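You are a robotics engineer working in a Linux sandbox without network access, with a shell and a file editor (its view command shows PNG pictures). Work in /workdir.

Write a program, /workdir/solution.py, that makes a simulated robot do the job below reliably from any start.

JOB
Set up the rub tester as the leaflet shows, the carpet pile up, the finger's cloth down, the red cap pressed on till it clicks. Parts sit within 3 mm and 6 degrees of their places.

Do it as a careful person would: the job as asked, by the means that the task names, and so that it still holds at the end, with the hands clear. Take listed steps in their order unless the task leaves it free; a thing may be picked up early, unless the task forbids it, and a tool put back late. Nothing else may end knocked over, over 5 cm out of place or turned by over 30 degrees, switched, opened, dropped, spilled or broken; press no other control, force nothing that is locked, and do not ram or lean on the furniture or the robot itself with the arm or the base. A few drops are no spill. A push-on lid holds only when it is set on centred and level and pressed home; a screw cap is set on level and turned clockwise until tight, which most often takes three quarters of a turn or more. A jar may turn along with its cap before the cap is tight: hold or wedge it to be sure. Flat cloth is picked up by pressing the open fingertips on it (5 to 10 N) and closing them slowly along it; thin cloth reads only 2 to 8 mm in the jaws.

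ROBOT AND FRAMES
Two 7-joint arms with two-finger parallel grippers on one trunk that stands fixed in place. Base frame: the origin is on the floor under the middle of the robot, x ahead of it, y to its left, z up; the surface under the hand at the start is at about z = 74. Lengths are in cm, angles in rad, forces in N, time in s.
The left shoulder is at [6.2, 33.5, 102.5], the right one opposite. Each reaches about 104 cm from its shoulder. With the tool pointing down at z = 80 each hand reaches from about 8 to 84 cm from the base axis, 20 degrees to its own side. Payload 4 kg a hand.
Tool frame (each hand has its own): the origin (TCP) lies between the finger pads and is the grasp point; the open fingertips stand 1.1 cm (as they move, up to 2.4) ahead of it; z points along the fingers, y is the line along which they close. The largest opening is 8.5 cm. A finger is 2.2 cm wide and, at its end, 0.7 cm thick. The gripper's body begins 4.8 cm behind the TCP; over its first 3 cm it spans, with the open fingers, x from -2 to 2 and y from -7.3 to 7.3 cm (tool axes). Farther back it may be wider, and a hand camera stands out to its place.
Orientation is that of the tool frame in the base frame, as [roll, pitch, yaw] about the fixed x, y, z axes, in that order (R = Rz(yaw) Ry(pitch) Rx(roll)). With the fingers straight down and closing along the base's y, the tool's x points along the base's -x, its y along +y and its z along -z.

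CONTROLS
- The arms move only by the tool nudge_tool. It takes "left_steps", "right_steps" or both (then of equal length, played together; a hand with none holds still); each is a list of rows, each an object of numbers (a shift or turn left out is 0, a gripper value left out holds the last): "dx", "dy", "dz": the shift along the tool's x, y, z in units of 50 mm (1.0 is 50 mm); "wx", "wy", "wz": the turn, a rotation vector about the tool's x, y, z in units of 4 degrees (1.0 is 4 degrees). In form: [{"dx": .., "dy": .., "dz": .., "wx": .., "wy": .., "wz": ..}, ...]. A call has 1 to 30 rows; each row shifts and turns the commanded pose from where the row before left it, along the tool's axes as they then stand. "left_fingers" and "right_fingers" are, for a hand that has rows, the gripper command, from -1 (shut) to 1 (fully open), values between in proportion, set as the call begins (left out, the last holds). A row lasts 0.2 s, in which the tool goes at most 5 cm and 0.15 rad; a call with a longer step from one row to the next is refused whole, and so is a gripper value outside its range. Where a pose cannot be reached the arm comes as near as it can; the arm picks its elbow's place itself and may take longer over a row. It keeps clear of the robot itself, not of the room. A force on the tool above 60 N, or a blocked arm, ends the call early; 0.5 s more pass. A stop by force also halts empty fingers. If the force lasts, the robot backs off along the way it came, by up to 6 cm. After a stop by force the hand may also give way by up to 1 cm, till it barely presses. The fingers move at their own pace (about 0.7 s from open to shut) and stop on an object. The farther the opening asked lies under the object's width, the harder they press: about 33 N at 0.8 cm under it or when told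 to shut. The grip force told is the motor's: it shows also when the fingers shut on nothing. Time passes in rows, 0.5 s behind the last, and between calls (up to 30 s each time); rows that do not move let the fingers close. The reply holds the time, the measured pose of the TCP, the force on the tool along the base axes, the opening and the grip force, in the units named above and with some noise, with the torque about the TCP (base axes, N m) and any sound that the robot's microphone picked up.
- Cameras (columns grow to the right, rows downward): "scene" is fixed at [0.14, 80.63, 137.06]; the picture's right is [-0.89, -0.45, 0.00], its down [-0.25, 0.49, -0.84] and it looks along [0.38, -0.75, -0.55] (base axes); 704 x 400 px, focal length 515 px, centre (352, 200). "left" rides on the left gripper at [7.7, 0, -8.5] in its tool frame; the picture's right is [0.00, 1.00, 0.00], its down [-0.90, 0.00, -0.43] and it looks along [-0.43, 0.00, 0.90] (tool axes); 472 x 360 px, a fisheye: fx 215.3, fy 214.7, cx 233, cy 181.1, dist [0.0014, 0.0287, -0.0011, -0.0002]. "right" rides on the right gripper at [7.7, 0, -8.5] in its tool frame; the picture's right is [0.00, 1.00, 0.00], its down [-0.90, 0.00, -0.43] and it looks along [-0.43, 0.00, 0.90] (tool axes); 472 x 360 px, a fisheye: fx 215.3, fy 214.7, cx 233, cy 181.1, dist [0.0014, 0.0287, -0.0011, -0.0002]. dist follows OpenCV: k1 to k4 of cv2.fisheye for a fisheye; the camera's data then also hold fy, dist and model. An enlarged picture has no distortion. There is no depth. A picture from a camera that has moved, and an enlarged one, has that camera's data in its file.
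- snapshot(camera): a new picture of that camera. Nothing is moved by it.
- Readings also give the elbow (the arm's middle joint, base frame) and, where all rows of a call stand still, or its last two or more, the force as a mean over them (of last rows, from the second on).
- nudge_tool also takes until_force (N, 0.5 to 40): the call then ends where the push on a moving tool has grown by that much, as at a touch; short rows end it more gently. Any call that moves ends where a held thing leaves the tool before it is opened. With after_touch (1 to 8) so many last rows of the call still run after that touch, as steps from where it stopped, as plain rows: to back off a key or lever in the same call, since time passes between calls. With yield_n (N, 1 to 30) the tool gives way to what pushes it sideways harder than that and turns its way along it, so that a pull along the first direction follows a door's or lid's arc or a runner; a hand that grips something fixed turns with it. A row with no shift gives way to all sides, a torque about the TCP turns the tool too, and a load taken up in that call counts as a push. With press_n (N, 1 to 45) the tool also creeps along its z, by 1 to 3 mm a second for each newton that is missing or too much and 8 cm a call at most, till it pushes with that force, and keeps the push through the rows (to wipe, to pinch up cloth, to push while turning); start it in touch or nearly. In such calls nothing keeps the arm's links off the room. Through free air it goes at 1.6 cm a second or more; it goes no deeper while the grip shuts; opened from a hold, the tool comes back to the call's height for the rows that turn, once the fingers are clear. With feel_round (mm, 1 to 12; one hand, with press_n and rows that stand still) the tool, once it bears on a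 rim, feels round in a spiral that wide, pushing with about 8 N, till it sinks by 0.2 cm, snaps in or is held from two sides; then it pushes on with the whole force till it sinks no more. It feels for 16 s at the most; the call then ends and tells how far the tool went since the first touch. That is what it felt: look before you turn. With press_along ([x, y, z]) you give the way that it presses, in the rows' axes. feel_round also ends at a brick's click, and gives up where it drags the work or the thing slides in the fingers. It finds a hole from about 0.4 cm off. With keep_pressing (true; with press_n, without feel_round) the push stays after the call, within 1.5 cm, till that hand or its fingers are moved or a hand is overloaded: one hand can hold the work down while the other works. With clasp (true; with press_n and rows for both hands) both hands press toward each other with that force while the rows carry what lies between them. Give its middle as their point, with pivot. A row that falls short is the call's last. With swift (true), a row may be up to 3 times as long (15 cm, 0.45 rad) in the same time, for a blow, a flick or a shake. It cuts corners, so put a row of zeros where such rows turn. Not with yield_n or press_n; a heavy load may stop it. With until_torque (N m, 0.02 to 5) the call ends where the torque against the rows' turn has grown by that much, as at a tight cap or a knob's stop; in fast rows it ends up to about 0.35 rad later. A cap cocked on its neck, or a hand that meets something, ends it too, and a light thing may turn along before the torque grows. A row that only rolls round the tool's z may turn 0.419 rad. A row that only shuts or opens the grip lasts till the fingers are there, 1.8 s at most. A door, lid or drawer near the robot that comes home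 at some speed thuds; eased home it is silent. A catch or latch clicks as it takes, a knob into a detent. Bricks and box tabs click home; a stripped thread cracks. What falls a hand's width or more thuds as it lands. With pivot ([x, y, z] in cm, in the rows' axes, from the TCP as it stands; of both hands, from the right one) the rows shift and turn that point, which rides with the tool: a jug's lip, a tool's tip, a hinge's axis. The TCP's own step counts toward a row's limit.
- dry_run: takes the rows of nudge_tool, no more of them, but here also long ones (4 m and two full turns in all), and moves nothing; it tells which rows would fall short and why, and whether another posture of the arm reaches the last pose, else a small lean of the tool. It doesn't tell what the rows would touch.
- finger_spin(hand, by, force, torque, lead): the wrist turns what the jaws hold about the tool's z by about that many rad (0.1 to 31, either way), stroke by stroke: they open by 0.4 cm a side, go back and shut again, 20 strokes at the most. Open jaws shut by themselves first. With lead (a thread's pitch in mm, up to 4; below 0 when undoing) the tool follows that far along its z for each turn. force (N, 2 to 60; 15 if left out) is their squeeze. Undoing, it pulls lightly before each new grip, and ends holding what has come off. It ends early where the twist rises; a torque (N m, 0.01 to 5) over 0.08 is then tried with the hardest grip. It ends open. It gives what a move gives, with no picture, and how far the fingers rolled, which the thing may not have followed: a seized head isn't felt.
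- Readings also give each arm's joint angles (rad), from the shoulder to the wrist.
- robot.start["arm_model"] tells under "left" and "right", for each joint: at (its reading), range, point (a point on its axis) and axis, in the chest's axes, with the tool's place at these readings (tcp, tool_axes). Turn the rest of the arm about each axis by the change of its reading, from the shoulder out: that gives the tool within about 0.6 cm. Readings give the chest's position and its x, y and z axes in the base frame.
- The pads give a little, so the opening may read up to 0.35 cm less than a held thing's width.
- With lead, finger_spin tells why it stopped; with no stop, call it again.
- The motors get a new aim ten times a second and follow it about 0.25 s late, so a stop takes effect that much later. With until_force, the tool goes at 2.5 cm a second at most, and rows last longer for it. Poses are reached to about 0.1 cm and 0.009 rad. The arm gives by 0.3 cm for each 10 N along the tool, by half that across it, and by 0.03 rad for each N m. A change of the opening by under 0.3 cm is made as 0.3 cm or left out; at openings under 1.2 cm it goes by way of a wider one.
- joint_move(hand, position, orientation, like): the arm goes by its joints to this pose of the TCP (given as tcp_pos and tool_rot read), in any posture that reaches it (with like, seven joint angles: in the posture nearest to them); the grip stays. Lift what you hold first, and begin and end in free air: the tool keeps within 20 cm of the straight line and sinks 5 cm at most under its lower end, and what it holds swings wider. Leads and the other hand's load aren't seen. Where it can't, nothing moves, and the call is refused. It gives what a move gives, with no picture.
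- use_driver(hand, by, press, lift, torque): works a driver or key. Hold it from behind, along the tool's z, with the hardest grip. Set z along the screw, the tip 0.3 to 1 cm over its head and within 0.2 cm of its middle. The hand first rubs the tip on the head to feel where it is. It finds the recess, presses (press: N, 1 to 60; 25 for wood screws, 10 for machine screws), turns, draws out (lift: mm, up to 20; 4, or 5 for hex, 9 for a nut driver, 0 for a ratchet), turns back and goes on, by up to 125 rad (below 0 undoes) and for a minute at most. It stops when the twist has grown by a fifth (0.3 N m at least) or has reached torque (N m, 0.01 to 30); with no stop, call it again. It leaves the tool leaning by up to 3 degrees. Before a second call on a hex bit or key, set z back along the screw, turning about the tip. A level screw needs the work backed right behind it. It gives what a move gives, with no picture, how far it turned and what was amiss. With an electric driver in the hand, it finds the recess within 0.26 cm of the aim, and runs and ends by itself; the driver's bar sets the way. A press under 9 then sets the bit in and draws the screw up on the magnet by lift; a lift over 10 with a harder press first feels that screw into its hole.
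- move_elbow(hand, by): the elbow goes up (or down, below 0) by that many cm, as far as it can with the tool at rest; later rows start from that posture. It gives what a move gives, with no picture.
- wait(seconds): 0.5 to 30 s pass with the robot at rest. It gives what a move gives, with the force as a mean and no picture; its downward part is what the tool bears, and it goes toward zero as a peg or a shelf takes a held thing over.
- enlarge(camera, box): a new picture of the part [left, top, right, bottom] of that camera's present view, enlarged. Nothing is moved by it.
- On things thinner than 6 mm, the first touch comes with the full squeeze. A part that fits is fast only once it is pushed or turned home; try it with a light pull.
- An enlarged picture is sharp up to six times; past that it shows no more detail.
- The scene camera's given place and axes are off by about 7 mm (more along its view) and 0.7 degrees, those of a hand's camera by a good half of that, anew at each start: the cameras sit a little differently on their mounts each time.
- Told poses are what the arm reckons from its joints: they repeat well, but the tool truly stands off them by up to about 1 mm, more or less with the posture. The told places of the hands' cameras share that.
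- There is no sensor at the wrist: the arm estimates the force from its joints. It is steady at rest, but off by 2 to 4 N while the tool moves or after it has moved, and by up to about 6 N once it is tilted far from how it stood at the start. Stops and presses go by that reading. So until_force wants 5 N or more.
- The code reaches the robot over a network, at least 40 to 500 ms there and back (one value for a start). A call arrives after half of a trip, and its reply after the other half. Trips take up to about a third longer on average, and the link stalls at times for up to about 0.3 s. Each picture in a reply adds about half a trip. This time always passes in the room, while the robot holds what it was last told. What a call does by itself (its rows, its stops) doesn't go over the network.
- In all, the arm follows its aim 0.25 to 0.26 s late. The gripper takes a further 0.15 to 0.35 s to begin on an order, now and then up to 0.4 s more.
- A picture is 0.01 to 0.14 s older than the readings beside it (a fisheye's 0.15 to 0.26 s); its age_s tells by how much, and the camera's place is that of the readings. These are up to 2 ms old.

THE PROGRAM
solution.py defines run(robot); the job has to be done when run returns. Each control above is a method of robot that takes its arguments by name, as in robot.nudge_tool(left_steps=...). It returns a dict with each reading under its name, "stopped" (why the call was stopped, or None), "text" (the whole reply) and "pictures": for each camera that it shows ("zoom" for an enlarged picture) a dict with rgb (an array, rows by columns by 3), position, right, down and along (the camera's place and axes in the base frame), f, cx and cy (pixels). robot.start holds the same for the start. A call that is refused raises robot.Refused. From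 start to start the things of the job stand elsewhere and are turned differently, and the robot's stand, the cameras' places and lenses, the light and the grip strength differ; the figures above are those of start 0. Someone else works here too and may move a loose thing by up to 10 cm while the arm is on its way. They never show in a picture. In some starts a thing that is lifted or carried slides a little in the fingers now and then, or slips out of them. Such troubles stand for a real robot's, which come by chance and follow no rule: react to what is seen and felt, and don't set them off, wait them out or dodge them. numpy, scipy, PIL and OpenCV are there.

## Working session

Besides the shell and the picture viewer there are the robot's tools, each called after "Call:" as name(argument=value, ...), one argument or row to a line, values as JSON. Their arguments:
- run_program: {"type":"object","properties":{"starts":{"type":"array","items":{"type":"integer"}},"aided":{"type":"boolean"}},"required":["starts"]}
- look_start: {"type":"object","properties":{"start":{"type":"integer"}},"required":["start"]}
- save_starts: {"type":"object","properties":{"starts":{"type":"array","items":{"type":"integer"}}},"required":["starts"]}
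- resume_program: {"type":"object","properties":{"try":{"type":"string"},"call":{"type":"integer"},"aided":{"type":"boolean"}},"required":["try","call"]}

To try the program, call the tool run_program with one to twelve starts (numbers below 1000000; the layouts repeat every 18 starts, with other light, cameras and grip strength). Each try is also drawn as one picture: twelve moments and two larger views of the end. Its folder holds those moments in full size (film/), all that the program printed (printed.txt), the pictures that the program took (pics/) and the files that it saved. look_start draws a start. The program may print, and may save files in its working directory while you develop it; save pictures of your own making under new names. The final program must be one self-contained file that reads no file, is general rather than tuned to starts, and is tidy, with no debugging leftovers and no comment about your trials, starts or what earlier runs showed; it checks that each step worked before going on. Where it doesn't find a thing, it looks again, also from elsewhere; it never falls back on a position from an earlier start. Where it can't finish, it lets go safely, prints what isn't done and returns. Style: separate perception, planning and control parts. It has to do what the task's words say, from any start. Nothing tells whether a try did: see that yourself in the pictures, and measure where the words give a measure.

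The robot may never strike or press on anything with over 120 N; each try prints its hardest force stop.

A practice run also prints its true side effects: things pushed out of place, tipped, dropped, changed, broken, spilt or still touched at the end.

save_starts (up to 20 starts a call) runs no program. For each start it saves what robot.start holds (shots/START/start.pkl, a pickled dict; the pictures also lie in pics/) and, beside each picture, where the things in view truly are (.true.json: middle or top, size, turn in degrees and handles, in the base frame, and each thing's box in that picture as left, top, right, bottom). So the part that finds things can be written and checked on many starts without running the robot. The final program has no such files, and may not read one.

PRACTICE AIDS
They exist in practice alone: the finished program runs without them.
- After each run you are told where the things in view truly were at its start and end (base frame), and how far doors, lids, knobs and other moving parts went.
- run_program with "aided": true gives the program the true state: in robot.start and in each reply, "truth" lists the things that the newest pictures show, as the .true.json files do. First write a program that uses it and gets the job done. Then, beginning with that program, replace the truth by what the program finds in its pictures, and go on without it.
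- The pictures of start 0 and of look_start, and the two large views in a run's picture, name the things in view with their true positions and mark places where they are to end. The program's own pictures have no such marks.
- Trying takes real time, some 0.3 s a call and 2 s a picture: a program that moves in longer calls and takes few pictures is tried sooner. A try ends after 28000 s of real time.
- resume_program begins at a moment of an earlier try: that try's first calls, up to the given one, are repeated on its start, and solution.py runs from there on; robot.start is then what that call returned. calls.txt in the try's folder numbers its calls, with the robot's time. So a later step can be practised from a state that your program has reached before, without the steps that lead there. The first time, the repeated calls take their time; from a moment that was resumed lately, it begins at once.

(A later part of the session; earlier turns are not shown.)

```bash
cd /workdir; sed -n 381,720p src/c_perception.py
```

```text
        if self.ground:
            sums[0] -= 8 * np.maximum(0, self.ground.height_of(skins) - slack - 0.2)
        return sums

    def score(self, frames, slack):
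        return self.judge(frames, slack)[0]

    def best(self, frames, slack, count):
        """The best of these poses, each unlike those before it."""
        scores = self.score(frames, slack)
        marks = apply(frames, self.shape.landmarks)
        chosen = []
        while len(chosen) < count and scores.max() > -np.inf:
            chosen.append(np.argmax(scores))
            scores[np.abs(marks - marks[chosen[-1]]).max(axis=(1, 2)) < 1.5 * slack] = -np.inf
        return frames[chosen]

    def climb(self, frames, freedom, slack, count, flips=()):
        """Improves poses by random steps that get ever finer, keeping ever fewer of them."""
        while slack > 0.12:
            turned = [moved(self.shape, frames, np.r_[0, 0, 0, np.pi * axis]) for axis in flips]
            frames = self.best(np.concatenate([frames, *turned]), slack, count)
            tries = int(np.clip(15 * freedom.sum() ** 2 / len(frames), 12, 5 * freedom.sum()))
            for _ in range(3):
                changes = RANDOM.normal(size=(len(frames), tries, 6)) * self.steps * freedom
                changes *= slack * np.linspace(0, 1, tries)[:, None]
                trials = moved(self.shape, frames[:, None], changes)
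                scores = self.score(trials.reshape(-1, 4, 4), slack).reshape(len(frames), -1)
                frames = trials[np.arange(len(frames)), scores.argmax(axis=1)]
            slack, count = 0.7 * slack, max(3, count // 2)
        return frames

    def sighting(self, frame, freedom):
        """The pose fitted to the edges near this one."""
        spread = np.clip(0.15 * self.steps * freedom, self.play, np.repeat([0.15, 0.05], 3))
        body, support = refine(Body(self.shape, frame), self.pictures, spread, self.others)
        test = {CARPET.shape: View.shows_backing, CAP.shape: View.shows_bore}.get(self.shape)
        if test and sum(test(view, body) for view in self.views) > 0:
            body = Body(self.shape, moved(self.shape, body.frame, np.r_[0, 0, 0, np.pi * X]))
        return Sighting(body, support, *self.judge(body.frame[None], 0.12)[:, 0])

    def patches(self, room, front):
        """Clumps of the points in a room that have the shape's colour from all sides.

        What is seen against the floor, before the bench's front at this x, doesn't count.
        """
        votes = np.zeros(len(room))
        for view in self.views:
            pixels, seen = view.sees(room)
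            ways = room - view.picture.eye
            seen &= room[:, 0] + ways[:, 0] * (self.bench_z - room[:, 2]) / ways[:, 2] > front
            votes += seen * np.where(sample(view.gaps, pixels)[:, OWN] < 2, 1, -1.5)
        points = room[votes > 0][np.argsort(-votes[votes > 0])]
        radius, patches = 0.6 * np.linalg.norm(self.shape.size), []
        while len(points) and len(patches) < 40:
            near = np.linalg.norm(points - points[0], axis=1) < radius
            near |= np.linalg.norm(points - points[near].mean(axis=0), axis=1) < radius
            patches.append(points[near])
            points = points[~near]
        return patches

    def guesses(self, patch, freedom, count):
        """Random poses, each with the shape's length along two points of a patch."""
        a, b, c = (patch[RANDOM.integers(len(patch), size=count)] for _ in range(3))
        places = (a + b + c + patch.mean(axis=0)) / 4
        ways = unit(b - a + RANDOM.normal(0, 0.2, a.shape))
        angles = np.c_[RANDOM.uniform(-np.pi, np.pi, count), -np.arcsin(ways[:, 2]),
                       np.arctan2(ways[:, 1], ways[:, 0])]
        angles[::2, :2] = np.round(angles[::2, :2] / (np.pi / 2)) * np.pi / 2
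        lying = np.pi / 2 * Y * self.shape.round
        if freedom is UPRIGHT:
            angles[:, :2], lying, places[:, 2] = 0, 0 * Y, self.bench_z + self.shape.centre[2]
        frames = pose(places, Rotation.from_euler("xyz", angles).as_rotvec())
        return frames @ pose(turn=lying) @ pose(-self.shape.centre)

    def find(self, room, front, freedom):
        """The best sighting anywhere in a room, or None."""
        flips = [Z] if freedom is UPRIGHT else [X, Y, Z]
        groups = [self.guesses(patch, freedom, 300) for patch in self.patches(room, front)]
        if not groups:
            return None
        groups.sort(key=lambda frames: -self.score(frames, 0.6).max())
        frames = [self.climb(frames, freedom, 0.8, 12, flips) for frames in groups[:6]]
        frames = self.best(np.concatenate(frames), 0.15, 3)
        if freedom is FREE:
            bulk = self.shape.centre + RANDOM.uniform(-0.5, 0.5, (99, 3)) * self.shape.size
            others = self.guesses(apply(frames[0], bulk), freedom, 2000)
            frames = [*frames, *self.climb(others, freedom, 0.6, 70, flips)]
        return max((self.sighting(frame, freedom) for frame in frames), key=lambda s: s.score)

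    def follow(self, body, freedom, slack):
        """The best sighting near where a body is expected, which holds unless it is beaten."""
        changes = RANDOM.normal(size=(200, 6)) * self.steps * freedom * slack
        frames = self.climb(moved(self.shape, body.frame, changes), freedom, slack / 2, 8)
        expected, seen = self.sighting(body.frame, freedom), self.sighting(frames[0], freedom)
        note("   follow", f"{expected.support:.2f} {expected.score:.0f}/{expected.shown:.0f} or {seen.support:.2f} {seen.score:.0f}/{seen.shown:.0f}", seen.body.offset(expected.body))
        return seen if seen.quality > expected.quality + 0.05 else expected


@dataclass
class Sighting:
    body: Body
    support: float  # the share of its visible edges that the pictures bear out
    score: float    # the length of edge that speaks for it, less that against it
    shown: float    # the length of its outline that was in view

    @property
    def quality(self):
        """Up to 1 where edges and colour agree with it; 0 where too little was in view."""
        return (self.support + min(1, self.score / self.shown)) / 2 if self.shown > 3 else 0.0


# ---- how a camera sits on its hand ----------------------------------------------------

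def find_tester(pictures, bench_z):
    """The tester and a first correction of the mount, from views of the whole bench; or None."""
    learn_bench_tint(pictures, grid(span(36, 48, 1), span(-10, 40, 1), [bench_z]).reshape(-1, 3))
    room = grid(span(40, 80, 1), span(-15, 50, 1), bench_z + np.array([1.5, BED_Z]))
    sighting = Search(TESTER, pictures, [], bench_z).find(room.reshape(-1, 3), 40, UPRIGHT)
    if sighting is None:
        return None
    mount = pictures[0].camera.mount
    tester, support = fit_mount(sighting.body.on_level(bench_z), pictures, reach=24)
    note("tester", sighting.support, support, tester.frame[:3, 3])
    if support > 0.7:
        return tester
    pictures[0].camera.mount = mount
    return None


def find_leaflet(tester, pictures):
    """The leaflet; where it isn't made out, all the room behind the tester is left to it."""
    search = Search(LEAFLET, pictures, [tester], tester.frame[2, 3])
    x, y, yaw = grid(span(-5, 40, 2), span(5, 27, 1.2), within(0.45, 0.09)).reshape(-1, 3).T
    frames = tester.frame @ pose(np.c_[x, y, 0 * x], yaw[:, None] * Z)
    sighting = search.sighting(search.climb(frames, UPRIGHT, 1.2, 16)[0], UPRIGHT)
    note("leaflet", sighting.support, sighting.score, sighting.shown, apply(sighting.body.frame, 9.4 * Y), np.degrees(yaw_of(sighting.body.frame)))
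    if sighting.quality > 0.4:
        return sighting.body
    return Body(LEAFLET, tester.frame @ pose((15, 6, 0)))


def fit_mount(tester, pictures, reach):
    """Corrects the camera's mount, and the tester's pose, from views of the tester."""
    camera = pictures[0].camera
    mount = camera.mount

    def frames(values):
        return mount @ pose(values[:3], values[3:6]), moved(TESTER, tester.frame, values[6:])

    spread = [0.3] * 3 + [0.006] * 3 + [1, 1, 0, 0, 0, 0.03]
    camera.mount, frame, support = fit(TESTER, pictures, frames, spread, reach=reach)
    return Body(TESTER, frame), support


def shift_mount(camera, tool, tester, by):
    """Shifts the camera, as held at this pose of the tool, along with the tester it saw."""
    camera.mount = inverse(tool) @ shifted(tool @ camera.mount, by)
    return tester.shifted(by)


# ---- where everything is --------------------------------------------------------------

class Scene:
    """Where the tester stands, where each part was last seen, and which are fitted."""

    def __init__(self, tester):
        self.bodies = {"tester": tester}
        self.fitted = set()

    @property
    def origin(self):
        return self.bodies["tester"].frame

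    @property
    def bench_z(self):
        return self.origin[2, 3]

    @property
    def loose(self):
        return [part for part in PARTS if part.name in self.bodies and part not in self.fitted]

    def others(self, name):
        return [body for other, body in self.bodies.items() if other != name]

    def place_of(self, part):
        """The pose that the leaflet gives a part."""
        return self.origin @ pose((part.seat[0], 0, part.seat[1]))

    def seat_of(self, part):
        """The part as it goes onto its carrier, given the play in the pins."""
        seat = self.place_of(part)
        if part.carrier not in (fitted.name for fitted in self.fitted):
            return Body(part.shape, seat)
        carrier = self.bodies[part.carrier].frame
        if part is ARM:
            pin = apply(carrier, CRANK_PIN * X)
            way = apply(self.origin, POST_X * X) - pin
            seat = pose((*pin[:2], seat[2, 3]), np.arctan2(way[1], way[0]) * Z)
            return Body(part.shape, seat @ pose(-SMALL_HOLE * X))
        spot = {CAP: SMALL_HOLE * X, FINGER: BIG_HOLE * X, WEIGHT: 7.0 * Z}[part]
        seat[:2, 3] = apply(carrier, spot)[:2]
        return Body(part.shape, seat)

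    def is_in_place(self, part):
        """Whether the part was last seen down on its seat, with all corners within the play."""
        if part.name not in self.bodies:
            return False
        frames = inverse(self.place_of(part)) @ likenesses(part, self.bodies[part.name].frame)
        misses = apply(frames, part.shape.landmarks) - part.shape.landmarks
        return (np.abs(misses) < [0.5, 0.5, 0.3]).all(axis=(1, 2)).any()

    def stands(self, body):
        """Whether a body stands upright on the bench."""
        return tilt_of(body.frame) < 0.03 and abs(body.bottom - self.bench_z) < 0.3

    def search(self, part, pictures, held=False):
        return Search(part.shape, pictures, self.others(part.name), self.bench_z, held)

    def forget(self, part):
        self.bodies.pop(part.name, None)
        self.fitted.discard(part)

    def keep(self, part, body):
        """Notes where a part is; one that nearly rests on the bench, or lies flat there, does."""
        frames = likenesses(part, body.frame)[::part.likes]
        frame = frames[frames[:, 2, 2].argmax()]
        if part.shape.round and abs(frame[2, 2]) < 0.5:
            frame = frame @ pose(turn=np.arctan2(frame[2, 1], frame[2, 0]) * Z)
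        body, up = Body(part.shape, frame), frame[2, :3]
        if body.bottom < self.bench_z + 0.3:
            flat = Body(part.shape, moved(part.shape, frame, np.r_[0, 0, 0, np.cross(up.round(), up)]))
            body = (flat if flat.offset(body) < 0.3 else body).on_level(self.bench_z)
        self.bodies[part.name] = body

    def locate(self, part, pictures, room, thorough=True, least=0.4):
        """Searches a room for a part, and tells whether it is found."""
        search, front = self.search(part, pictures), apply(self.origin, FRONT_Y * Y)[0]
        room = room[self.bodies["leaflet"].distance(room) > 0.6]
        heights = (room[:, 2] - self.bench_z) / part.shape.size[2]
        sightings = [search.find(room[(heights > 0) & (heights < 1)], front, UPRIGHT)]
        if thorough or not sightings[0] or sightings[0].quality < 0.6:
            sightings += [search.sighting(self.seat_of(part).frame, UPRIGHT),
                          search.find(room[heights > 0], front, FREE)]
        note("locate", part.name, *[s and f"{s.support:.2f} {s.score:.0f}/{s.shown:.0f}" for s in sightings])
        sightings = [s for s in sightings if s and s.quality > least]
        if sightings:
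            merits = np.array([s.score * s.support for s in sightings])
            nearly_best = merits >= merits.max() - 0.07 * abs(merits.max())
            self.keep(part, sightings[nearly_best.argmax()].body)
            note("   at", apply(inverse(self.origin), self.bodies[part.name].middle), (inverse(self.origin) @ self.bodies[part.name].frame)[:3, 2])
        return bool(sightings)

    def locate_anywhere(self, part, pictures, thorough=True, but=()):
        """Searches the whole bench, but for the surroundings of some points."""
        room = grid(span(END_X - 3, RIG_X, 0.5), span(FRONT_Y, 20, 0.5), span(0, 12, 0.6))
        room = apply(self.origin, room.reshape(-1, 3))
        for point in but:
            room = room[np.linalg.norm(room - point, axis=1) > 4]
        return self.locate(part, pictures, room, thorough)

    def locate_near(self, part, pictures, point):
        room = grid(*[within(part.shape.size.max() / 2 + 2, 0.4)] * 3).reshape(-1, 3)
        return self.locate(part, pictures, point + room, least=0.5)

    def is_gone(self, part, pictures):
        """Whether the pictures show the part's last place, but neither its colour nor its edges."""
        body, others = self.bodies[part.name], self.others(part.name)
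        points = body.cover[len(body.skin):] + 0.1 * Z
        coloured = np.concatenate([p.coloured(part.shape.colour, points[p.shows(points, others)])
                                   for p in pictures])
        _GONE.append(f"{part.name[:3]} {coloured.sum()}/{len(coloured)}/{len(points)} {refine(body, pictures, np.repeat([0.1, 0.0], 3), others)[1]:.2f}")
        return (len(coloured) > 0.25 * len(points) and coloured.mean() < 0.4
                and refine(body, pictures, np.repeat([0.1, 0.0], 3), others)[1] < 0.5)

    def review(self, pictures, thorough):
        """Brings all up to date from views of the whole bench; returns the parts that it sought."""
        self.bodies["leaflet"] = find_leaflet(self.bodies["tester"], pictures)
        plainest_last, sought = (ARM, CAP, WEIGHT, CARPET, FRAME, BLOCK, FINGER), []
        for part in sorted(plainest_last, key=lambda part: part.name in self.bodies):
            if part.name not in self.bodies or self.is_gone(part, pictures):
                sought.append(part)
                self.forget(part)
                self.locate_anywhere(part, pictures, thorough)
            elif part in self.fitted and part in (BLOCK, FINGER):
                self.align(pictures, part.name)
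        return sought

    def follow(self, part, pictures):
        """Measures a loose part anew; tells whether it is about where it was."""
        body = self.bodies[part.name]
        upward = np.abs(body.frame[2, :3]) > 0.9999
        flat = upward.any() and body.bottom < self.bench_z + 0.1
        freedom, slack = (1.0 * np.r_[~upward, upward], 1.0) if flat else (FREE, 0.3)
        least = 0.65 if self.stands(body) else 0.5
        sighting = self.search(part, pictures).follow(body, freedom, slack)
        note("follow", part.name, sighting.support, f"{sighting.score:.0f}/{sighting.shown:.0f}", sighting.body.offset(body))
        if sighting.quality > least:
            self.keep(part, sighting.body)
        return sighting.quality > least

    def follow_held(self, part, grip, pictures):
        """Measures a part that may have slid or turned between the jaws; tells if it is there."""
        freedom, body = np.r_[1 - grip.axis, grip.axis], self.bodies[part.name]
        sighting = self.search(part, pictures, held=True).follow(body, freedom, 1.0)
        change = inverse(body.frame) @ sighting.body.frame
        note("held", part.name, sighting.support, f"{sighting.score:.0f}/{sighting.shown:.0f}", apply(change, part.shape.centre) - part.shape.centre, turn_of(change))
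        if sighting.quality > 0.55:
            self.bodies[part.name] = sighting.body
        return sighting.quality > 0.55

    def measure(self, name, pictures, spread):
        """Refines the pose of the tester, with all that is on it, or of a fitted part."""
        before = self.bodies[name]
        after, support = refine(before, pictures, spread, self.others(name), reach=5)
        local = inverse(self.origin) @ after.frame
        note("  measure", name, support, local[:3, 3], turn_of(local))
        if support > 0.5:
            riders = [part.name for part in self.fitted] if name == "tester" else []
            for each in [name, *riders]:
                body = self.bodies[each]
                self.bodies[each] = Body(body.shape, after.frame @ inverse(before.frame) @ body.frame)
        return support > 0.5

    def align(self, pictures, part=None):
        """Measures the tester and a part on it in the same pictures; tells if both show."""
        seen = self.measure("tester", pictures, (0.1, 0.1, 0.03, 0, 0, 0.003))
        return self.measure(part, pictures, (0.1, 0.1, 0.005, 0, 0, 0.03)) if part else seen

    def confirms(self, part, pictures):
        """Whether a fitted part is still there and, unless others cover it, exactly in place."""
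        if part in (CARPET, BLOCK, FINGER):
            return not self.is_gone(part, pictures)
        return (self.measure(part.name, pictures, (0.1, 0.1, 0.1, 0, 0, 0.02))
                and self.is_in_place(part))
```

```bash
cd /workdir; cat src/d_planning.py
```

```text
# ======================================================================================
# Planning
# ======================================================================================

DOWN = pose(turn=np.pi * Y)
FULL_OPENING = 8.5
MOST_LEAN, MOST_SLANT = 1.1, 0.75


def hovering(place, yaw):
    """The tool pointing down at a place; at a yaw of 0 its camera is toward the robot."""
    return pose(place, yaw * Z) @ DOWN


def backward(tool):
    """The steepest way up that keeps what is between the jaws between them."""
    return unit(Z - tool[2, 1] * tool[:3, 1])


def hand_points(opening):
    return np.r_[gripper_shape(round(opening, 1)).skin[::2], WRIST.skin]


class Reach:
    """What an arm can reach, and the ways by which it gets there."""

    def __init__(self, shoulder):
        self.shoulder = shoulder

    def bearing(self, tools):
        return np.arctan2(tools[..., 1, 3] - self.shoulder[1], tools[..., 0, 3] - self.shoulder[0])

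    def winding(self, tools):
        """The tool's yaw against the arm's bearing, which the last joint has to make up."""
        up = tools @ DOWN
        yaw = np.arctan2(up[..., 1, 0] - up[..., 0, 1], up[..., 0, 0] + up[..., 1, 1])
        return (yaw - self.bearing(tools) - 0.2) % (2 * np.pi)

    def allows(self, tools):
        """Whether the wrist, the bend in it, and the last joint are within their ranges."""
        way = tools[..., :3, 3] - 31 * tools[..., :3, 2] - self.shoulder
        far, winding = np.linalg.norm(way, axis=-1), self.winding(tools)
        droop = np.arccos(np.clip((far ** 2 + 31.4 ** 2 - 42.1 ** 2) / (2 * 31.4 * far), -1, 1))
        slope = (np.arcsin(way[..., 2] / far) - droop)[..., None]
        forearm = np.cos(slope) * unit(way * [1, 1, 0]) + np.sin(slope) * Z
        bend = np.arccos(np.clip((forearm * tools[..., :3, 2]).sum(axis=-1), -1, 1))
        return (28 < far) & (far < 72) & (bend < 1.95) & (0.55 < winding) & (winding < 5.7)

    def strain(self, tools):
        """The cost of leaning the tool; infinite where it leans too far or is out of reach."""
        lean = np.arccos(np.clip(-tools[..., 2, 2], -1, 1))
        slant = np.arcsin(np.clip(np.abs(tools[..., 2, 1]), 0, 1))
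        possible = (lean < MOST_LEAN) & (slant < MOST_SLANT) & self.allows(tools)
        return np.where(possible, 3 * lean ** 2 + lean + 2 * slant, np.inf)

    def line(self, start, goal, step, turn=0.13):
        """Poses along a straight line, turning the way that the wrist's range allows."""
        spin = (self.winding(goal) + self.bearing(goal)
                - self.winding(start) - self.bearing(start))
        lean = turn_of(inverse(start) @ pose(turn=-spin * Z) @ goal)
        way = goal[:3, 3] - start[:3, 3]
        count = int(1 + max(np.linalg.norm(way) / step, (abs(spin) + np.linalg.norm(lean)) / turn))
        shares = np.arange(1, count + 1)[:, None] / count
        poses = pose(turn=shares * spin * Z) @ start @ pose(turn=shares * lean)
        poses[:, :3, 3] = start[:3, 3] + shares * way
        return list(poses)


@dataclass
class Transfer:
    """A way to take a part, and where to set it."""
    part: Part
    grip: Grip
    start: np.ndarray   # the part's pose
    target: np.ndarray  # the pose it is to have
    grasp: np.ndarray   # the tool's pose in the part's frame
    opening: float      # with which the jaws come down
    seats: bool         # whether the target is the part's seat

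    @property
    def stops(self):
        take, put = self.start @ self.grasp, self.target @ self.grasp
        return [shifted(take, 8 * Z), take, shifted(take, 8 * Z), shifted(put, 6 * Z), put,
                put @ pose(-4 * Z)]


@dataclass
class Slide:
    """A way to slide a part out of a tight spot with the shut fingertips."""
    touch: np.ndarray   # the tool's pose where it begins
    way: np.ndarray
    presses: bool       # whether they press on top of the part, or else push it from behind
    opening = 0.0

    @property
    def stops(self):
        return [shifted(self.touch, 8 * Z), self.touch, shifted(self.touch, self.way)]


def grasp_at(part, grip, axes, point, frames):
    """The tool's pose at a point, drawn back from whatever the part rests on in these poses.

    Returns the pose and how far it was drawn back; infinity where the pads lose the point.
    """
    tip = fingertip(grip.width)
    grasp = first = pose(point) @ axes @ pose((0.5 - tip) * Z)
    jaws = grid(1.1 * BOTH, (grip.width / 2 + 0.8) * BOTH, [tip]).reshape(-1, 3)
    for up in (frame[2, :3] for frame in frames):
        lack = (part.shape.skin @ up).min() + 0.17 - (apply(grasp, jaws) @ up).min()
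        way = up - (up @ grip.axis) * grip.axis
        grasp = shifted(grasp, max(0, lack) * way / (way @ up))
    across, _, ahead = apply(inverse(grasp), point)
    holds = abs(across) < 1.3 and ahead < tip + (-0.1 if part.shape.round else 0.15)
    return grasp, np.linalg.norm(grasp[:3, 3] - first[:3, 3]) if holds else np.inf


class Planner:
    """Plans for one part, or for the empty hand, in the scene as it is now known."""

    def __init__(self, scene, reach, part=None, frame=None):
        """A frame puts the part somewhere else than where it is, to plan ahead from there."""
        self.scene, self.reach, self.part = scene, reach, part
        self.body = part and (scene.bodies[part.name] if frame is None else Body(part.shape, frame))
        self.obstacles = scene.others(part and part.name) + [Body(RIG, scene.origin)]
        self.gaps = {}

    def passage(self, start, goal, points, floor, margin):
        """A way from over one pose to over another, like a string drawn taut over all between."""
        path = np.array([start, *self.reach.line(start, goal, 2.0)])
        relief = Relief(self.obstacles, floor, margin=2.5)
        needs = path[:, 2, 3] + margin - relief.height_of(apply(path, points))
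        needs[[0, -1]] = np.maximum(needs[[0, -1]], path[[0, -1], 2, 3])
        index = np.arange(len(path))
        chords = [np.interp(index, (i, k), (needs[i], needs[k]), left=0, right=0)
                  for i, k in itertools.combinations(index, 2)]
        return list(map(at_height, path, np.max(chords, axis=0)))

    def clearance(self, tool, opening):
        """The least gap between the hand and the obstacles, as it comes down to a pose."""
        key = tool.round(2).tobytes(), opening
        if key not in self.gaps:
            gripper = Body(gripper_shape(round(opening, 1)), tool)
            wrist = Body(WRIST, tool).shifted(-0.5 * Z)
            bodies = gripper, gripper.shifted(3 * backward(tool)), wrist
            sunk = min(gripper.bottom, wrist.bottom) < self.scene.bench_z + 0.1
            self.gaps[key] = 0.0 if sunk else min(body.gap(self.obstacles) for body in bodies)
        return self.gaps[key]

    def can_put(self, grip, tool):
        return self.reach.strain(tool) < np.inf and self.clearance(tool, grip.width + 0.8) > 0.05

    def opening_for(self, grip, tool):
        """The best opening with which to come down on the part, and its cost."""
        options = [(np.inf, None)]
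        for spare, cost in ((2.2, 0.0), (0.9, 0.5)):
            opening = min(grip.width + spare, FULL_OPENING)
            if (gap := self.clearance(tool, opening)) > 0.15:
                options.append((cost + 3 * max(0, 0.9 - gap), opening))
        cost, opening = min(options, key=lambda option: option[0])
        closing = Body(gripper_shape(round(grip.width + 0.6, 1)), tool)
        if opening and closing.gap([self.body]) > 0.1 and closing.gap(self.obstacles) > 0.05:
            return opening, cost
        return None, np.inf

    def options(self, grips, targets, seats):
        """All pairs of a take and a put that the arm can turn to, each after its cost."""
        starts = likenesses(self.part, self.body.frame)
        frames, costs = (np.array(each) for each in zip(*targets))
        pitches = pose(turn=np.radians(np.arange(0, 360, 15))[:, None] * Y)
        for grip in grips:
            across = pose(turn=np.pi / 2 * np.cross(Y, grip.axis))
            turns = np.concatenate([across @ pose(turn=side * Z) @ pitches for side in (0, np.pi)])
            for point in grip.points:
                takes, puts = (ends[:, None] @ pose(point) @ turns for ends in (starts, frames))
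                windings = self.reach.winding(takes)[:, None], self.reach.winding(puts)
                cost = (self.reach.strain(takes)[:, None] + self.reach.strain(puts)
                        + 0.05 * np.abs(windings[0] - windings[1]) - 0.03 * windings[1]
                        + costs[:, None] + 0.4 * np.linalg.norm(point - self.part.shape.centre))
                if seats:
                    cost[:, puts[..., 2, 2] > -0.95] = np.inf
                for i, j, k in np.argwhere(cost < np.inf):
                    yield cost[i, j, k], (grip, turns[k], point, (starts[i], frames[j]))

    def transfers(self, grips, targets, seats, whim):
        """Yields the transfers to these targets that touch nothing, the cheapest first."""
        numbers = itertools.count()
        queue = [(cost + whim * RANDOM.random(), next(numbers), option)
                 for cost, option in (self.options(grips, targets, seats) if targets else ())]
        heapq.heapify(queue)
        while queue:
            cost, _, option = heapq.heappop(queue)
            if isinstance(option, Transfer):
                yield option
                continue
            grip, *_, (start, target) = option
            grasp, drawn = grasp_at(self.part, *option)
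            if drawn == np.inf or not self.reach.allows(start @ grasp):
                continue
            opening, tightness = self.opening_for(grip, start @ grasp)
            if opening and self.can_put(grip, target @ grasp):
                heapq.heappush(queue, (cost + drawn + tightness, next(numbers), Transfer(
                    self.part, grip, start, target, grasp, opening, seats)))

    def to_edge(self, points):
        """How far points are from the bench's front edge or its end."""
        return (apply(inverse(self.scene.origin), points)[..., :2] - [END_X, FRONT_Y]).min(axis=-1)

    def room_around(self, points):
        """How much bare bench there is around each set of points."""
        relief = Relief(self.obstacles, self.scene.bench_z, margin=0)
        return np.minimum(relief.room[relief.cells(points)], self.to_edge(points)).min(axis=-1)

    def rests(self, turns):
        """Poses on clear bench, with their costs, for these turns from upright."""
        scene, shape, rests = self.scene, self.part.shape, []
        spots = grid(within(26, 2) + 14, within(8, 2) - 17, [0]).reshape(-1, 3)
        costs = 0.03 * np.linalg.norm(spots - [12, -14, 0], axis=1)
        costs += 0.02 * np.linalg.norm(apply(scene.origin, spots) - self.body.middle, axis=1)
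        for turn, quarter in itertools.product(turns, range(4)):
            places = scene.origin @ pose(spots, quarter * np.pi / 2 * Z)
            turned = pose(turn=turn) @ pose(-shape.centre)
            outline = np.r_[shape.skin[::7] - shape.centre, apply(turned, shape.skin[::7])]
            room = self.room_around(apply(places, outline))
            totals = costs + 0.6 * np.maximum(0, 6 - room) + np.linalg.norm(turn)
            for index in np.argsort(totals)[[0, 3, 9]]:
                if room[index] > 2:
                    body = Body(shape, places[index] @ turned).on_level(scene.bench_z)
                    rests.append((body.frame, totals[index]))
        return rests

    def ways_upright(self, whim):
        return self.transfers(self.part.grips, self.rests((0 * Z, *self.part.topples)), False, whim)

    def slide_from(self, tips, way, presses):
        """The first slide from one of these places of the fingertips that touches nothing else."""
        for tip, yaw in itertools.product(tips, (-np.pi / 2, np.pi / 2, np.pi)):
            touch = hovering(tip + fingertip(0) * Z, yaw)
            if (Body(gripper_shape(0), touch).shifted(0.8 * presses * Z).gap([self.body]) > 0.1
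                    and all(self.reach.allows(tool) and self.clearance(tool, 0) > 0.2
                            for tool in (shifted(touch, share * way) for share in (0, 0.5, 1, 0.2)))):
                return Slide(touch, way, presses)
        return None

    def push(self, way):
        """A push toward the part's middle, as low down as there is room for."""
        body, ahead = self.body, unit(way)
        offsets = body.cover - body.middle
        in_line = np.abs(offsets @ np.cross(Z, ahead)) < 1
        rear = body.middle + (offsets[in_line] @ ahead).min() * ahead
        heights = np.arange(body.bottom + 0.25, body.cover[in_line, 2].max() - 0.3, 0.4)
        tips = [np.r_[(rear - back * ahead)[:2], z] for z in heights for back in (1.7, 2.7)]
        return self.slide_from(tips, way + 1.5 * ahead, presses=False)

    def drag(self, way):
        """A drag from the part's top, as near its middle as there is room for."""
        body, top = self.body, Relief([self.body], self.scene.bench_z, margin=0)
        shares = np.c_[RANDOM.uniform(-0.35, 0.35, 30), RANDOM.uniform(-0.4, 0.4, (30, 2))]
        tips = apply(body.frame, body.shape.centre + shares * body.shape.size)
        tips[:, 2] = top.tops[top.cells(tips)]
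        tips = sorted(tips[tips[:, 2] > self.scene.bench_z + 0.5],
                      key=lambda tip: np.linalg.norm((tip - body.middle)[:2]))
        return self.slide_from(tips, way, presses=True)

    def slides(self, whim):
        """Yields ways to slide the part toward bare bench without running it into anything."""
        body = self.body
        headings = np.r_[yaw_of(body.frame) + np.arange(16) * np.pi / 8,
                         yaw_of(self.scene.origin) + np.arange(4) * np.pi / 2]
        ways = 6 * pose(turn=headings[:, None] * Z)[:, :3, 0]
        ways = ways[self.to_edge(body.middle + ways) > min(8, self.to_edge(body.middle))]
        least = min(0, body.gap(self.obstacles)) - 0.15
        rooms = self.room_around(body.skin[::7, None] + ways[:, None, None])
        merits = (rooms.clip(max=4).mean(axis=1) - 0.05 * ways @ self.scene.origin[:3, 1]
                  + whim * RANDOM.random(len(ways)))
        for way in ways[np.argsort(-merits)]:
            if all(body.shifted(share * way).gap(self.obstacles) > least for share in (0.2, 0.5, 1)):
                if slide := self.push(way) or self.drag(way):
                    yield slide

    def moves(self, seats, whim):
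        """Yields ways to bring the part on: to its seat, upright, onto a side, or just out.

        The whim is how much chance may add to a cost, so that a failed way isn't repeated.
        """
        part = self.part
        if seats:
            seat = [(self.scene.seat_of(part).frame, 0.0)]
            yield from itertools.islice(self.transfers(part.grips[:1], seat, True, whim), 8)
        yield from itertools.islice(self.ways_upright(whim), 12)
        sides = self.rests(part.sides)
        ahead = [(frame, cost) for frame, cost in sides
                 if any(Planner(self.scene, self.reach, part, frame).ways_upright(0))]
        for rests in (ahead, sides):
            yield from itertools.islice(self.transfers(part.grips, rests, False, whim), 12)
        yield from self.slides(whim)

    def way_out(self):
        """The shortest shift after which nothing is over the part."""
        for way in np.concatenate([[0 * X]] + [far * around(12) for far in (2, 4, 7)]):
            steps = [share * way + 0.4 * Z for share in (0.3, 0.6, 1)]
            steps += [way + up * Z for up in (1, 2, 3, 4)]
            if all(self.body.shifted(step).gap(self.obstacles) > -0.2 for step in steps):
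                return way
        return 0 * X

    def blocker(self):
        """The topmost other part that lies on this one or over its seat, or None."""
        scene, part, blockers = self.scene, self.part, []
        for other in PARTS:
            if other in scene.fitted and PARTS.index(other) < PARTS.index(part):
                continue
            if other is not part and other.name in scene.bodies:
                body = scene.bodies[other.name]
                relief = Relief([body], scene.bench_z - 1, margin=0)
                if any(body.middle[2] > below.middle[2] and relief.height_of(below.cover) < -0.3
                       for below in (self.body, scene.seat_of(part))):
                    blockers.append(other)
        return max(blockers, key=lambda other: scene.bodies[other.name].middle[2], default=None)

    def neighbours(self):
        """The loose parts that leave little room beside this one, the nearest first."""
        gaps = {other: self.body.gap([self.scene.bodies[other.name]], limit=4.0)
                for other in self.scene.loose if other is not self.part}
        return sorted((other for other in gaps if gaps[other] < 4.0), key=gaps.get)
```

```bash
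cd /workdir; sed -n 1,290p src/e_control.py
```

```text
# ======================================================================================
# Control
# ======================================================================================

class Setback(Exception):
    """A step didn't go as planned."""


class Hand:
    """One arm with its gripper and camera."""

    def __init__(self, robot, side):
        self.robot, self.side = robot, side
        model = robot.start["arm_model"][side]
        self.reach = Reach(np.add(robot.start["chest position"], model["point"][1]))
        self.limits = np.array(model["range"])
        self.heard = ""
        self._read(robot.start)
        self.camera = Camera(robot.start["pictures"][side], self.tool)

    def _read(self, reply):
        turn = Rotation.from_euler("xyz", reply[f"{self.side}_tool_rot"]).as_rotvec()
        self.tool = pose(reply[f"{self.side}_tcp_pos"], turn)
        self.opening = reply[f"{self.side}_opening"]
        self.joints = np.array(reply[f"{self.side}_joint angles"])
        self.force = np.array(reply[f"{self.side}_wrist_force"])
        self.holds = reply[f"{self.side}_grip_force"] > 5 and self.opening > 0.4
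        self.heard += f" {reply.get('heard', '')}"
        self.resting = False
        return reply

    @property
    def twisted(self):
        """Whether the wrist has flipped over, or a joint is near its end."""
        return (self.joints[5] < 0 or abs(self.joints[4]) > 1.8
                or np.abs(self.limits - self.joints[:, None]).min() < 0.05)

    def _rows(self, poses):
        changes = [inverse(last) @ here for last, here in zip([self.tool, *poses], poses)]
        return [dict(zip(("dx", "dy", "dz", "wx", "wy", "wz"),
                         np.r_[change[:3, 3] / 5, np.degrees(turn_of(change)) / 4].tolist()))
                for change in changes]

    def _lines(self, goals, *steps):
        return [here for start, goal in zip([self.tool, *goals], goals)
                for here in self.reach.line(start, goal, *steps)]

    def reaches(self, goals):
        """Whether the arm could go through these poses from where it is."""
        rows = self._rows(self._lines(goals, 20.0, 0.8))
        reply = self.robot.dry_run(**{f"{self.side}_steps": rows})
        return f"{self.side} hand would fall short" not in reply

    def play(self, poses, opening=None, **options):
        """Goes through poses until they end or it is stopped, and tells what stopped it."""
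        if opening is not None:
            options[f"{self.side}_fingers"] = float(np.clip(2 * opening / FULL_OPENING - 1, -1, 1))
        rows = self._rows(poses)
        for first in range(0, len(rows), 30):
            options[f"{self.side}_steps"] = rows[first:first + 30]
            if stopped := self._read(self.robot.nudge_tool(**options))["stopped"]:
                return stopped
        return None

    def move(self, *goals, step=3.0, **options):
        """Goes straight from pose to pose through free air."""
        if stopped := self.play(self._lines(goals, step), **options):
            raise Setback(stopped)
        error = inverse(self.tool) @ goals[-1]
        if np.linalg.norm(error[:3, 3]) > 1.5 or np.linalg.norm(turn_of(error)) > 0.15:
            raise Setback("the arm fell short")

    def unwind(self, goal):
        """Goes to a pose by its joints, into the posture with the elbow up and the wrist free."""
        roll = {"left": -1.5, "right": 1.5}[self.side]
        angles = Rotation.from_matrix(goal[:3, :3]).as_euler("xyz")
        self._read(self.robot.joint_move(
            hand=self.side, position=goal[:3, 3].tolist(), orientation=angles.tolist(),
            like=[0.0, 0.2, 0.0, 1.7, 0.0, 1.3, roll]))

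    def feel(self, goal, force, step=0.3):
        """Goes slowly toward a pose, and tells whether a touch stopped it or held it back."""
        stopped = self.play(self._lines([goal], step), until_force=force)
        self.rest()
        lag = inverse(goal) @ self.tool
        held_back = not stopped and 0.35 < np.linalg.norm(lag[:3, 3]) < 4
        if held_back:
            self.play([self.tool @ lag])
            self.rest()
        return bool(stopped) or held_back

    def settle(self, goal):
        """Takes out what friction in the joints leaves of a move's error."""
        for _ in range(4):
            self.rest()
            error = inverse(self.tool) @ goal
            if np.linalg.norm(error[:2, 3]) < 0.035 and np.linalg.norm(turn_of(error)) < 0.004:
                break
            self.move(goal, step=0.5)

    def jaws(self, opening):
        self.play([self.tool] * 4, opening=opening)
        self.rest()

    def rest(self):
        """Waits until the tool and the fingers stand still."""
        for _ in range(4):
            if self.resting:
                break
            before = np.r_[self.tool[:3, 3], self.opening / 3]
            self._read(self.robot.wait(seconds=0.5))
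            self.resting = np.linalg.norm(np.r_[self.tool[:3, 3], self.opening / 3] - before) < 0.04

    def snapshot(self):
        self.rest()
        data = self.robot.snapshot(camera=self.side)["pictures"][self.side]
        return Picture(data, self.camera, self.tool, self.opening)

    def enlarge(self, boxes):
        self.rest()
        return [Picture(self.robot.enlarge(camera=self.side, box=box)["pictures"]["zoom"],
                        self.camera, self.tool, self.opening) for box in boxes]

    def look(self, *bodies, margin=1.0):
        """Enlarged pictures of these bodies and what is right around them."""
        self.rest()
        points = np.concatenate([body.skin[::3] + margin * way
                                 for body in bodies for way in around(4)])
        return self.enlarge(self.camera.boxes(self.tool, points))


class Job:
    """Finds the parts and fits them to the tester, one after the other."""

    BENCH_Z = 74.0
    SEATED = 0.28
    MOST_TRIES = 20
    # Passes over the bench: the hand's yaw, and the places from which it looks.
    PASSES = ((-np.pi / 2, [(42, 34), (42, 10), (42, -14)]),
              (np.pi / 2, [(52, 6), (52, 30), (52, 54)]),
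              (np.pi, [(56, 48), (56, 22), (54, -4)]))
    HOME = hovering((42, 34, 106), -np.pi / 2)

    def __init__(self, robot):
        self.hand, self.idle = Hand(robot, "left"), Hand(robot, "right")
        self.mishaps = (Setback, robot.Refused)
        self.scene = None
        self.troubled = False   # whether the last step failed
        self.handled = None     # the part that the last step was about
        self.carried = None     # the transfer that is under way
        self.clicked = False    # whether the cap has
        self.doubted = []       # the parts that the last look at the finished tester missed
        self.surveyed = False   # whether nothing was moved since the last survey
        self.tries = Counter()  # how many steps each part has taken; None counts the others

    @property
    def due(self):
        """The part to fit next; None before the tester is found, and when all are fitted."""
        return self.scene and next((part for part in PARTS if part not in self.scene.fitted), None)

    def run(self):
        """Works until all is done or nothing more can be, and returns the parts left undone."""
        while self.tries[self.due] < (self.MOST_TRIES if self.due else 6):
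            self.tries[self.due] += 1
            try:
                if self.scene is None:
                    self.prepare()
                elif self.troubled:
                    self.recover()
                self.troubled = False
                if self.advance():
                    break
            except self.mishaps as mishap:
                note("SETBACK", mishap, self.hand.tool[:3, 3])
                self.troubled = True
        with contextlib.suppress(*self.mishaps):
            self.withdraw()
        fitted = self.scene.fitted if self.scene else ()
        return [part for part in PARTS if part not in fitted or part in self.doubted]

    # ---- moving about ----

    def planner(self, part=None):
        return Planner(self.scene, self.hand.reach, part)

    def travel(self, goal, opening=FULL_OPENING):
        """Takes the empty hand to a pose, or as near above it as it passes freely."""
        hand, scene = self.hand, self.scene
        if hand.twisted:
            self.untwist()
        if scene is None:
            return hand.move(goal, opening=opening)
        floor = max([scene.bench_z, *(scene.bodies[part.name].top for part in scene.loose)])
        points = np.r_[hand_points(FULL_OPENING), hand_points(0)]
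        lifted, *onward = self.planner().passage(hand.tool, goal, points, floor, margin=1.5)
        if lifted[2, 3] > hand.tool[2, 3] + 0.3:
            hand.move(lifted, step=2.0)
        return hand.move(*onward, opening=opening)

    def untwist(self):
        """Brings the arm back into its usual posture, high up and away from the leaflet."""
        hand, (x, _, z) = self.hand, self.HOME[:3, 3]
        above = at_height(hand.tool, max(hand.tool[2, 3], self.BENCH_Z + 20))
        away = shifted(at_height(above, z), min(0, x - above[0, 3]) * X)
        with contextlib.suppress(Setback):
            hand.move(above, away, step=2.0)
        note("untwist", hand.tool[:3, 3], hand.joints)
        hand.unwind(self.HOME)

    def release(self, width):
        """Opens the jaws a little and draws them off."""
        hand = self.hand
        hand.jaws(min(width + 0.8, FULL_OPENING))
        self.carried = None
        hand.move(hand.tool @ pose(-4 * Z), step=1.0)

    def withdraw(self):
        """Puts back whatever is still held, and raises the hand well clear of the bench."""
        hand, transfer = self.hand, self.carried
        hand.rest()
        if transfer and hand.holds:
            self.carried = None
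            back = transfer.start @ transfer.grasp
            with contextlib.suppress(*self.mishaps):
                self.carry(transfer, back)
                hand.feel(shifted(back, -1.5 * Z), force=6)
        if hand.tool[2, 3] < self.BENCH_Z + 20:
            with contextlib.suppress(Setback):
                self.release(hand.opening)
                hand.move(at_height(hand.tool, self.BENCH_Z + 22), step=2.0)
        self.carried = None

    # ---- looking ----

    def survey(self, passes):
        pictures = []
        for yaw, places in passes:
            for place in places:
                self.travel(hovering((*place, self.BENCH_Z + 25), yaw))
                pictures += self.hand.enlarge([[45, 10, 245, 210], [221, 10, 421, 210]])
        return pictures

    def prepare(self):
        """Parks the other arm, finds the tester, calibrates on it, and finds the parts."""
        self.idle.unwind(hovering((35, -38, 110), -np.pi / 2))
        self.withdraw()
        self.hand.unwind(self.HOME)
        pictures = self.survey(self.PASSES if self.troubled else self.PASSES[:2])
        tester = find_tester(pictures, self.BENCH_Z)
        if tester is None:
            raise Setback("the tester isn't to be seen")
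        self.scene = Scene(self.calibrate(tester, pictures))
        self.review(pictures, thorough=False)

    def calibrate(self, tester, pictures):
        """Finds how the camera sits on the hand, from the tester's look and its height."""
        hand, yaw, views = self.hand, yaw_of(tester.frame), []
        for x, turn in ((12, np.pi), (13, 0)):
            hand.move(hovering(apply(tester.frame, (x, 0, 15)), yaw + turn))
            views += hand.look(tester)
        tester, support = fit_mount(tester, pictures + views, reach=15)
        note("calibrated", 0.0, support, tester.frame[:3, 3], np.degrees(yaw_of(tester.frame)), hand.camera.mount[:3, 3], [round(refine(tester, [p], np.zeros(6) + 1e-4)[1], 2) for p in views])
        if support < 0.8:
            raise Setback("the tester doesn't look as it should")
        on_bed = hovering(apply(tester.frame, (BED_X, 0, BED_Z + fingertip(2.0))), yaw)
        hand.move(at_height(on_bed, hand.tool[2, 3]), opening=2.0)
        hand.move(shifted(on_bed, 3 * Z))
        if not hand.feel(shifted(on_bed, -3 * Z), force=6, step=0.2):
            raise Setback("the tester's bed isn't where it was seen")
        note("touch", hand.tool[2, 3] - on_bed[2, 3])
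        return shift_mount(hand.camera, hand.tool, tester, (hand.tool[2, 3] - on_bed[2, 3]) * Z)

    def review(self, pictures, thorough):
        """Brings the scene up to date, looking closer where these pictures aren't enough."""
        scene = self.scene
        for part in scene.review(pictures, thorough):
            if thorough or not (part.name in scene.bodies and scene.stands(scene.bodies[part.name])):
                self.track_down(part, pictures)
        self.surveyed = True

    def track_down(self, part, pictures):
        """Looks closely where a part seems to be, then at its seat, then for it from elsewhere."""
        scene, refuted = self.scene, []
        for attempt in range(3):
            if attempt:
                scene.locate_anywhere(part, pictures, but=refuted)
            if seeming := scene.bodies.get(part.name):
                if self.inspect(part, seeming):
```

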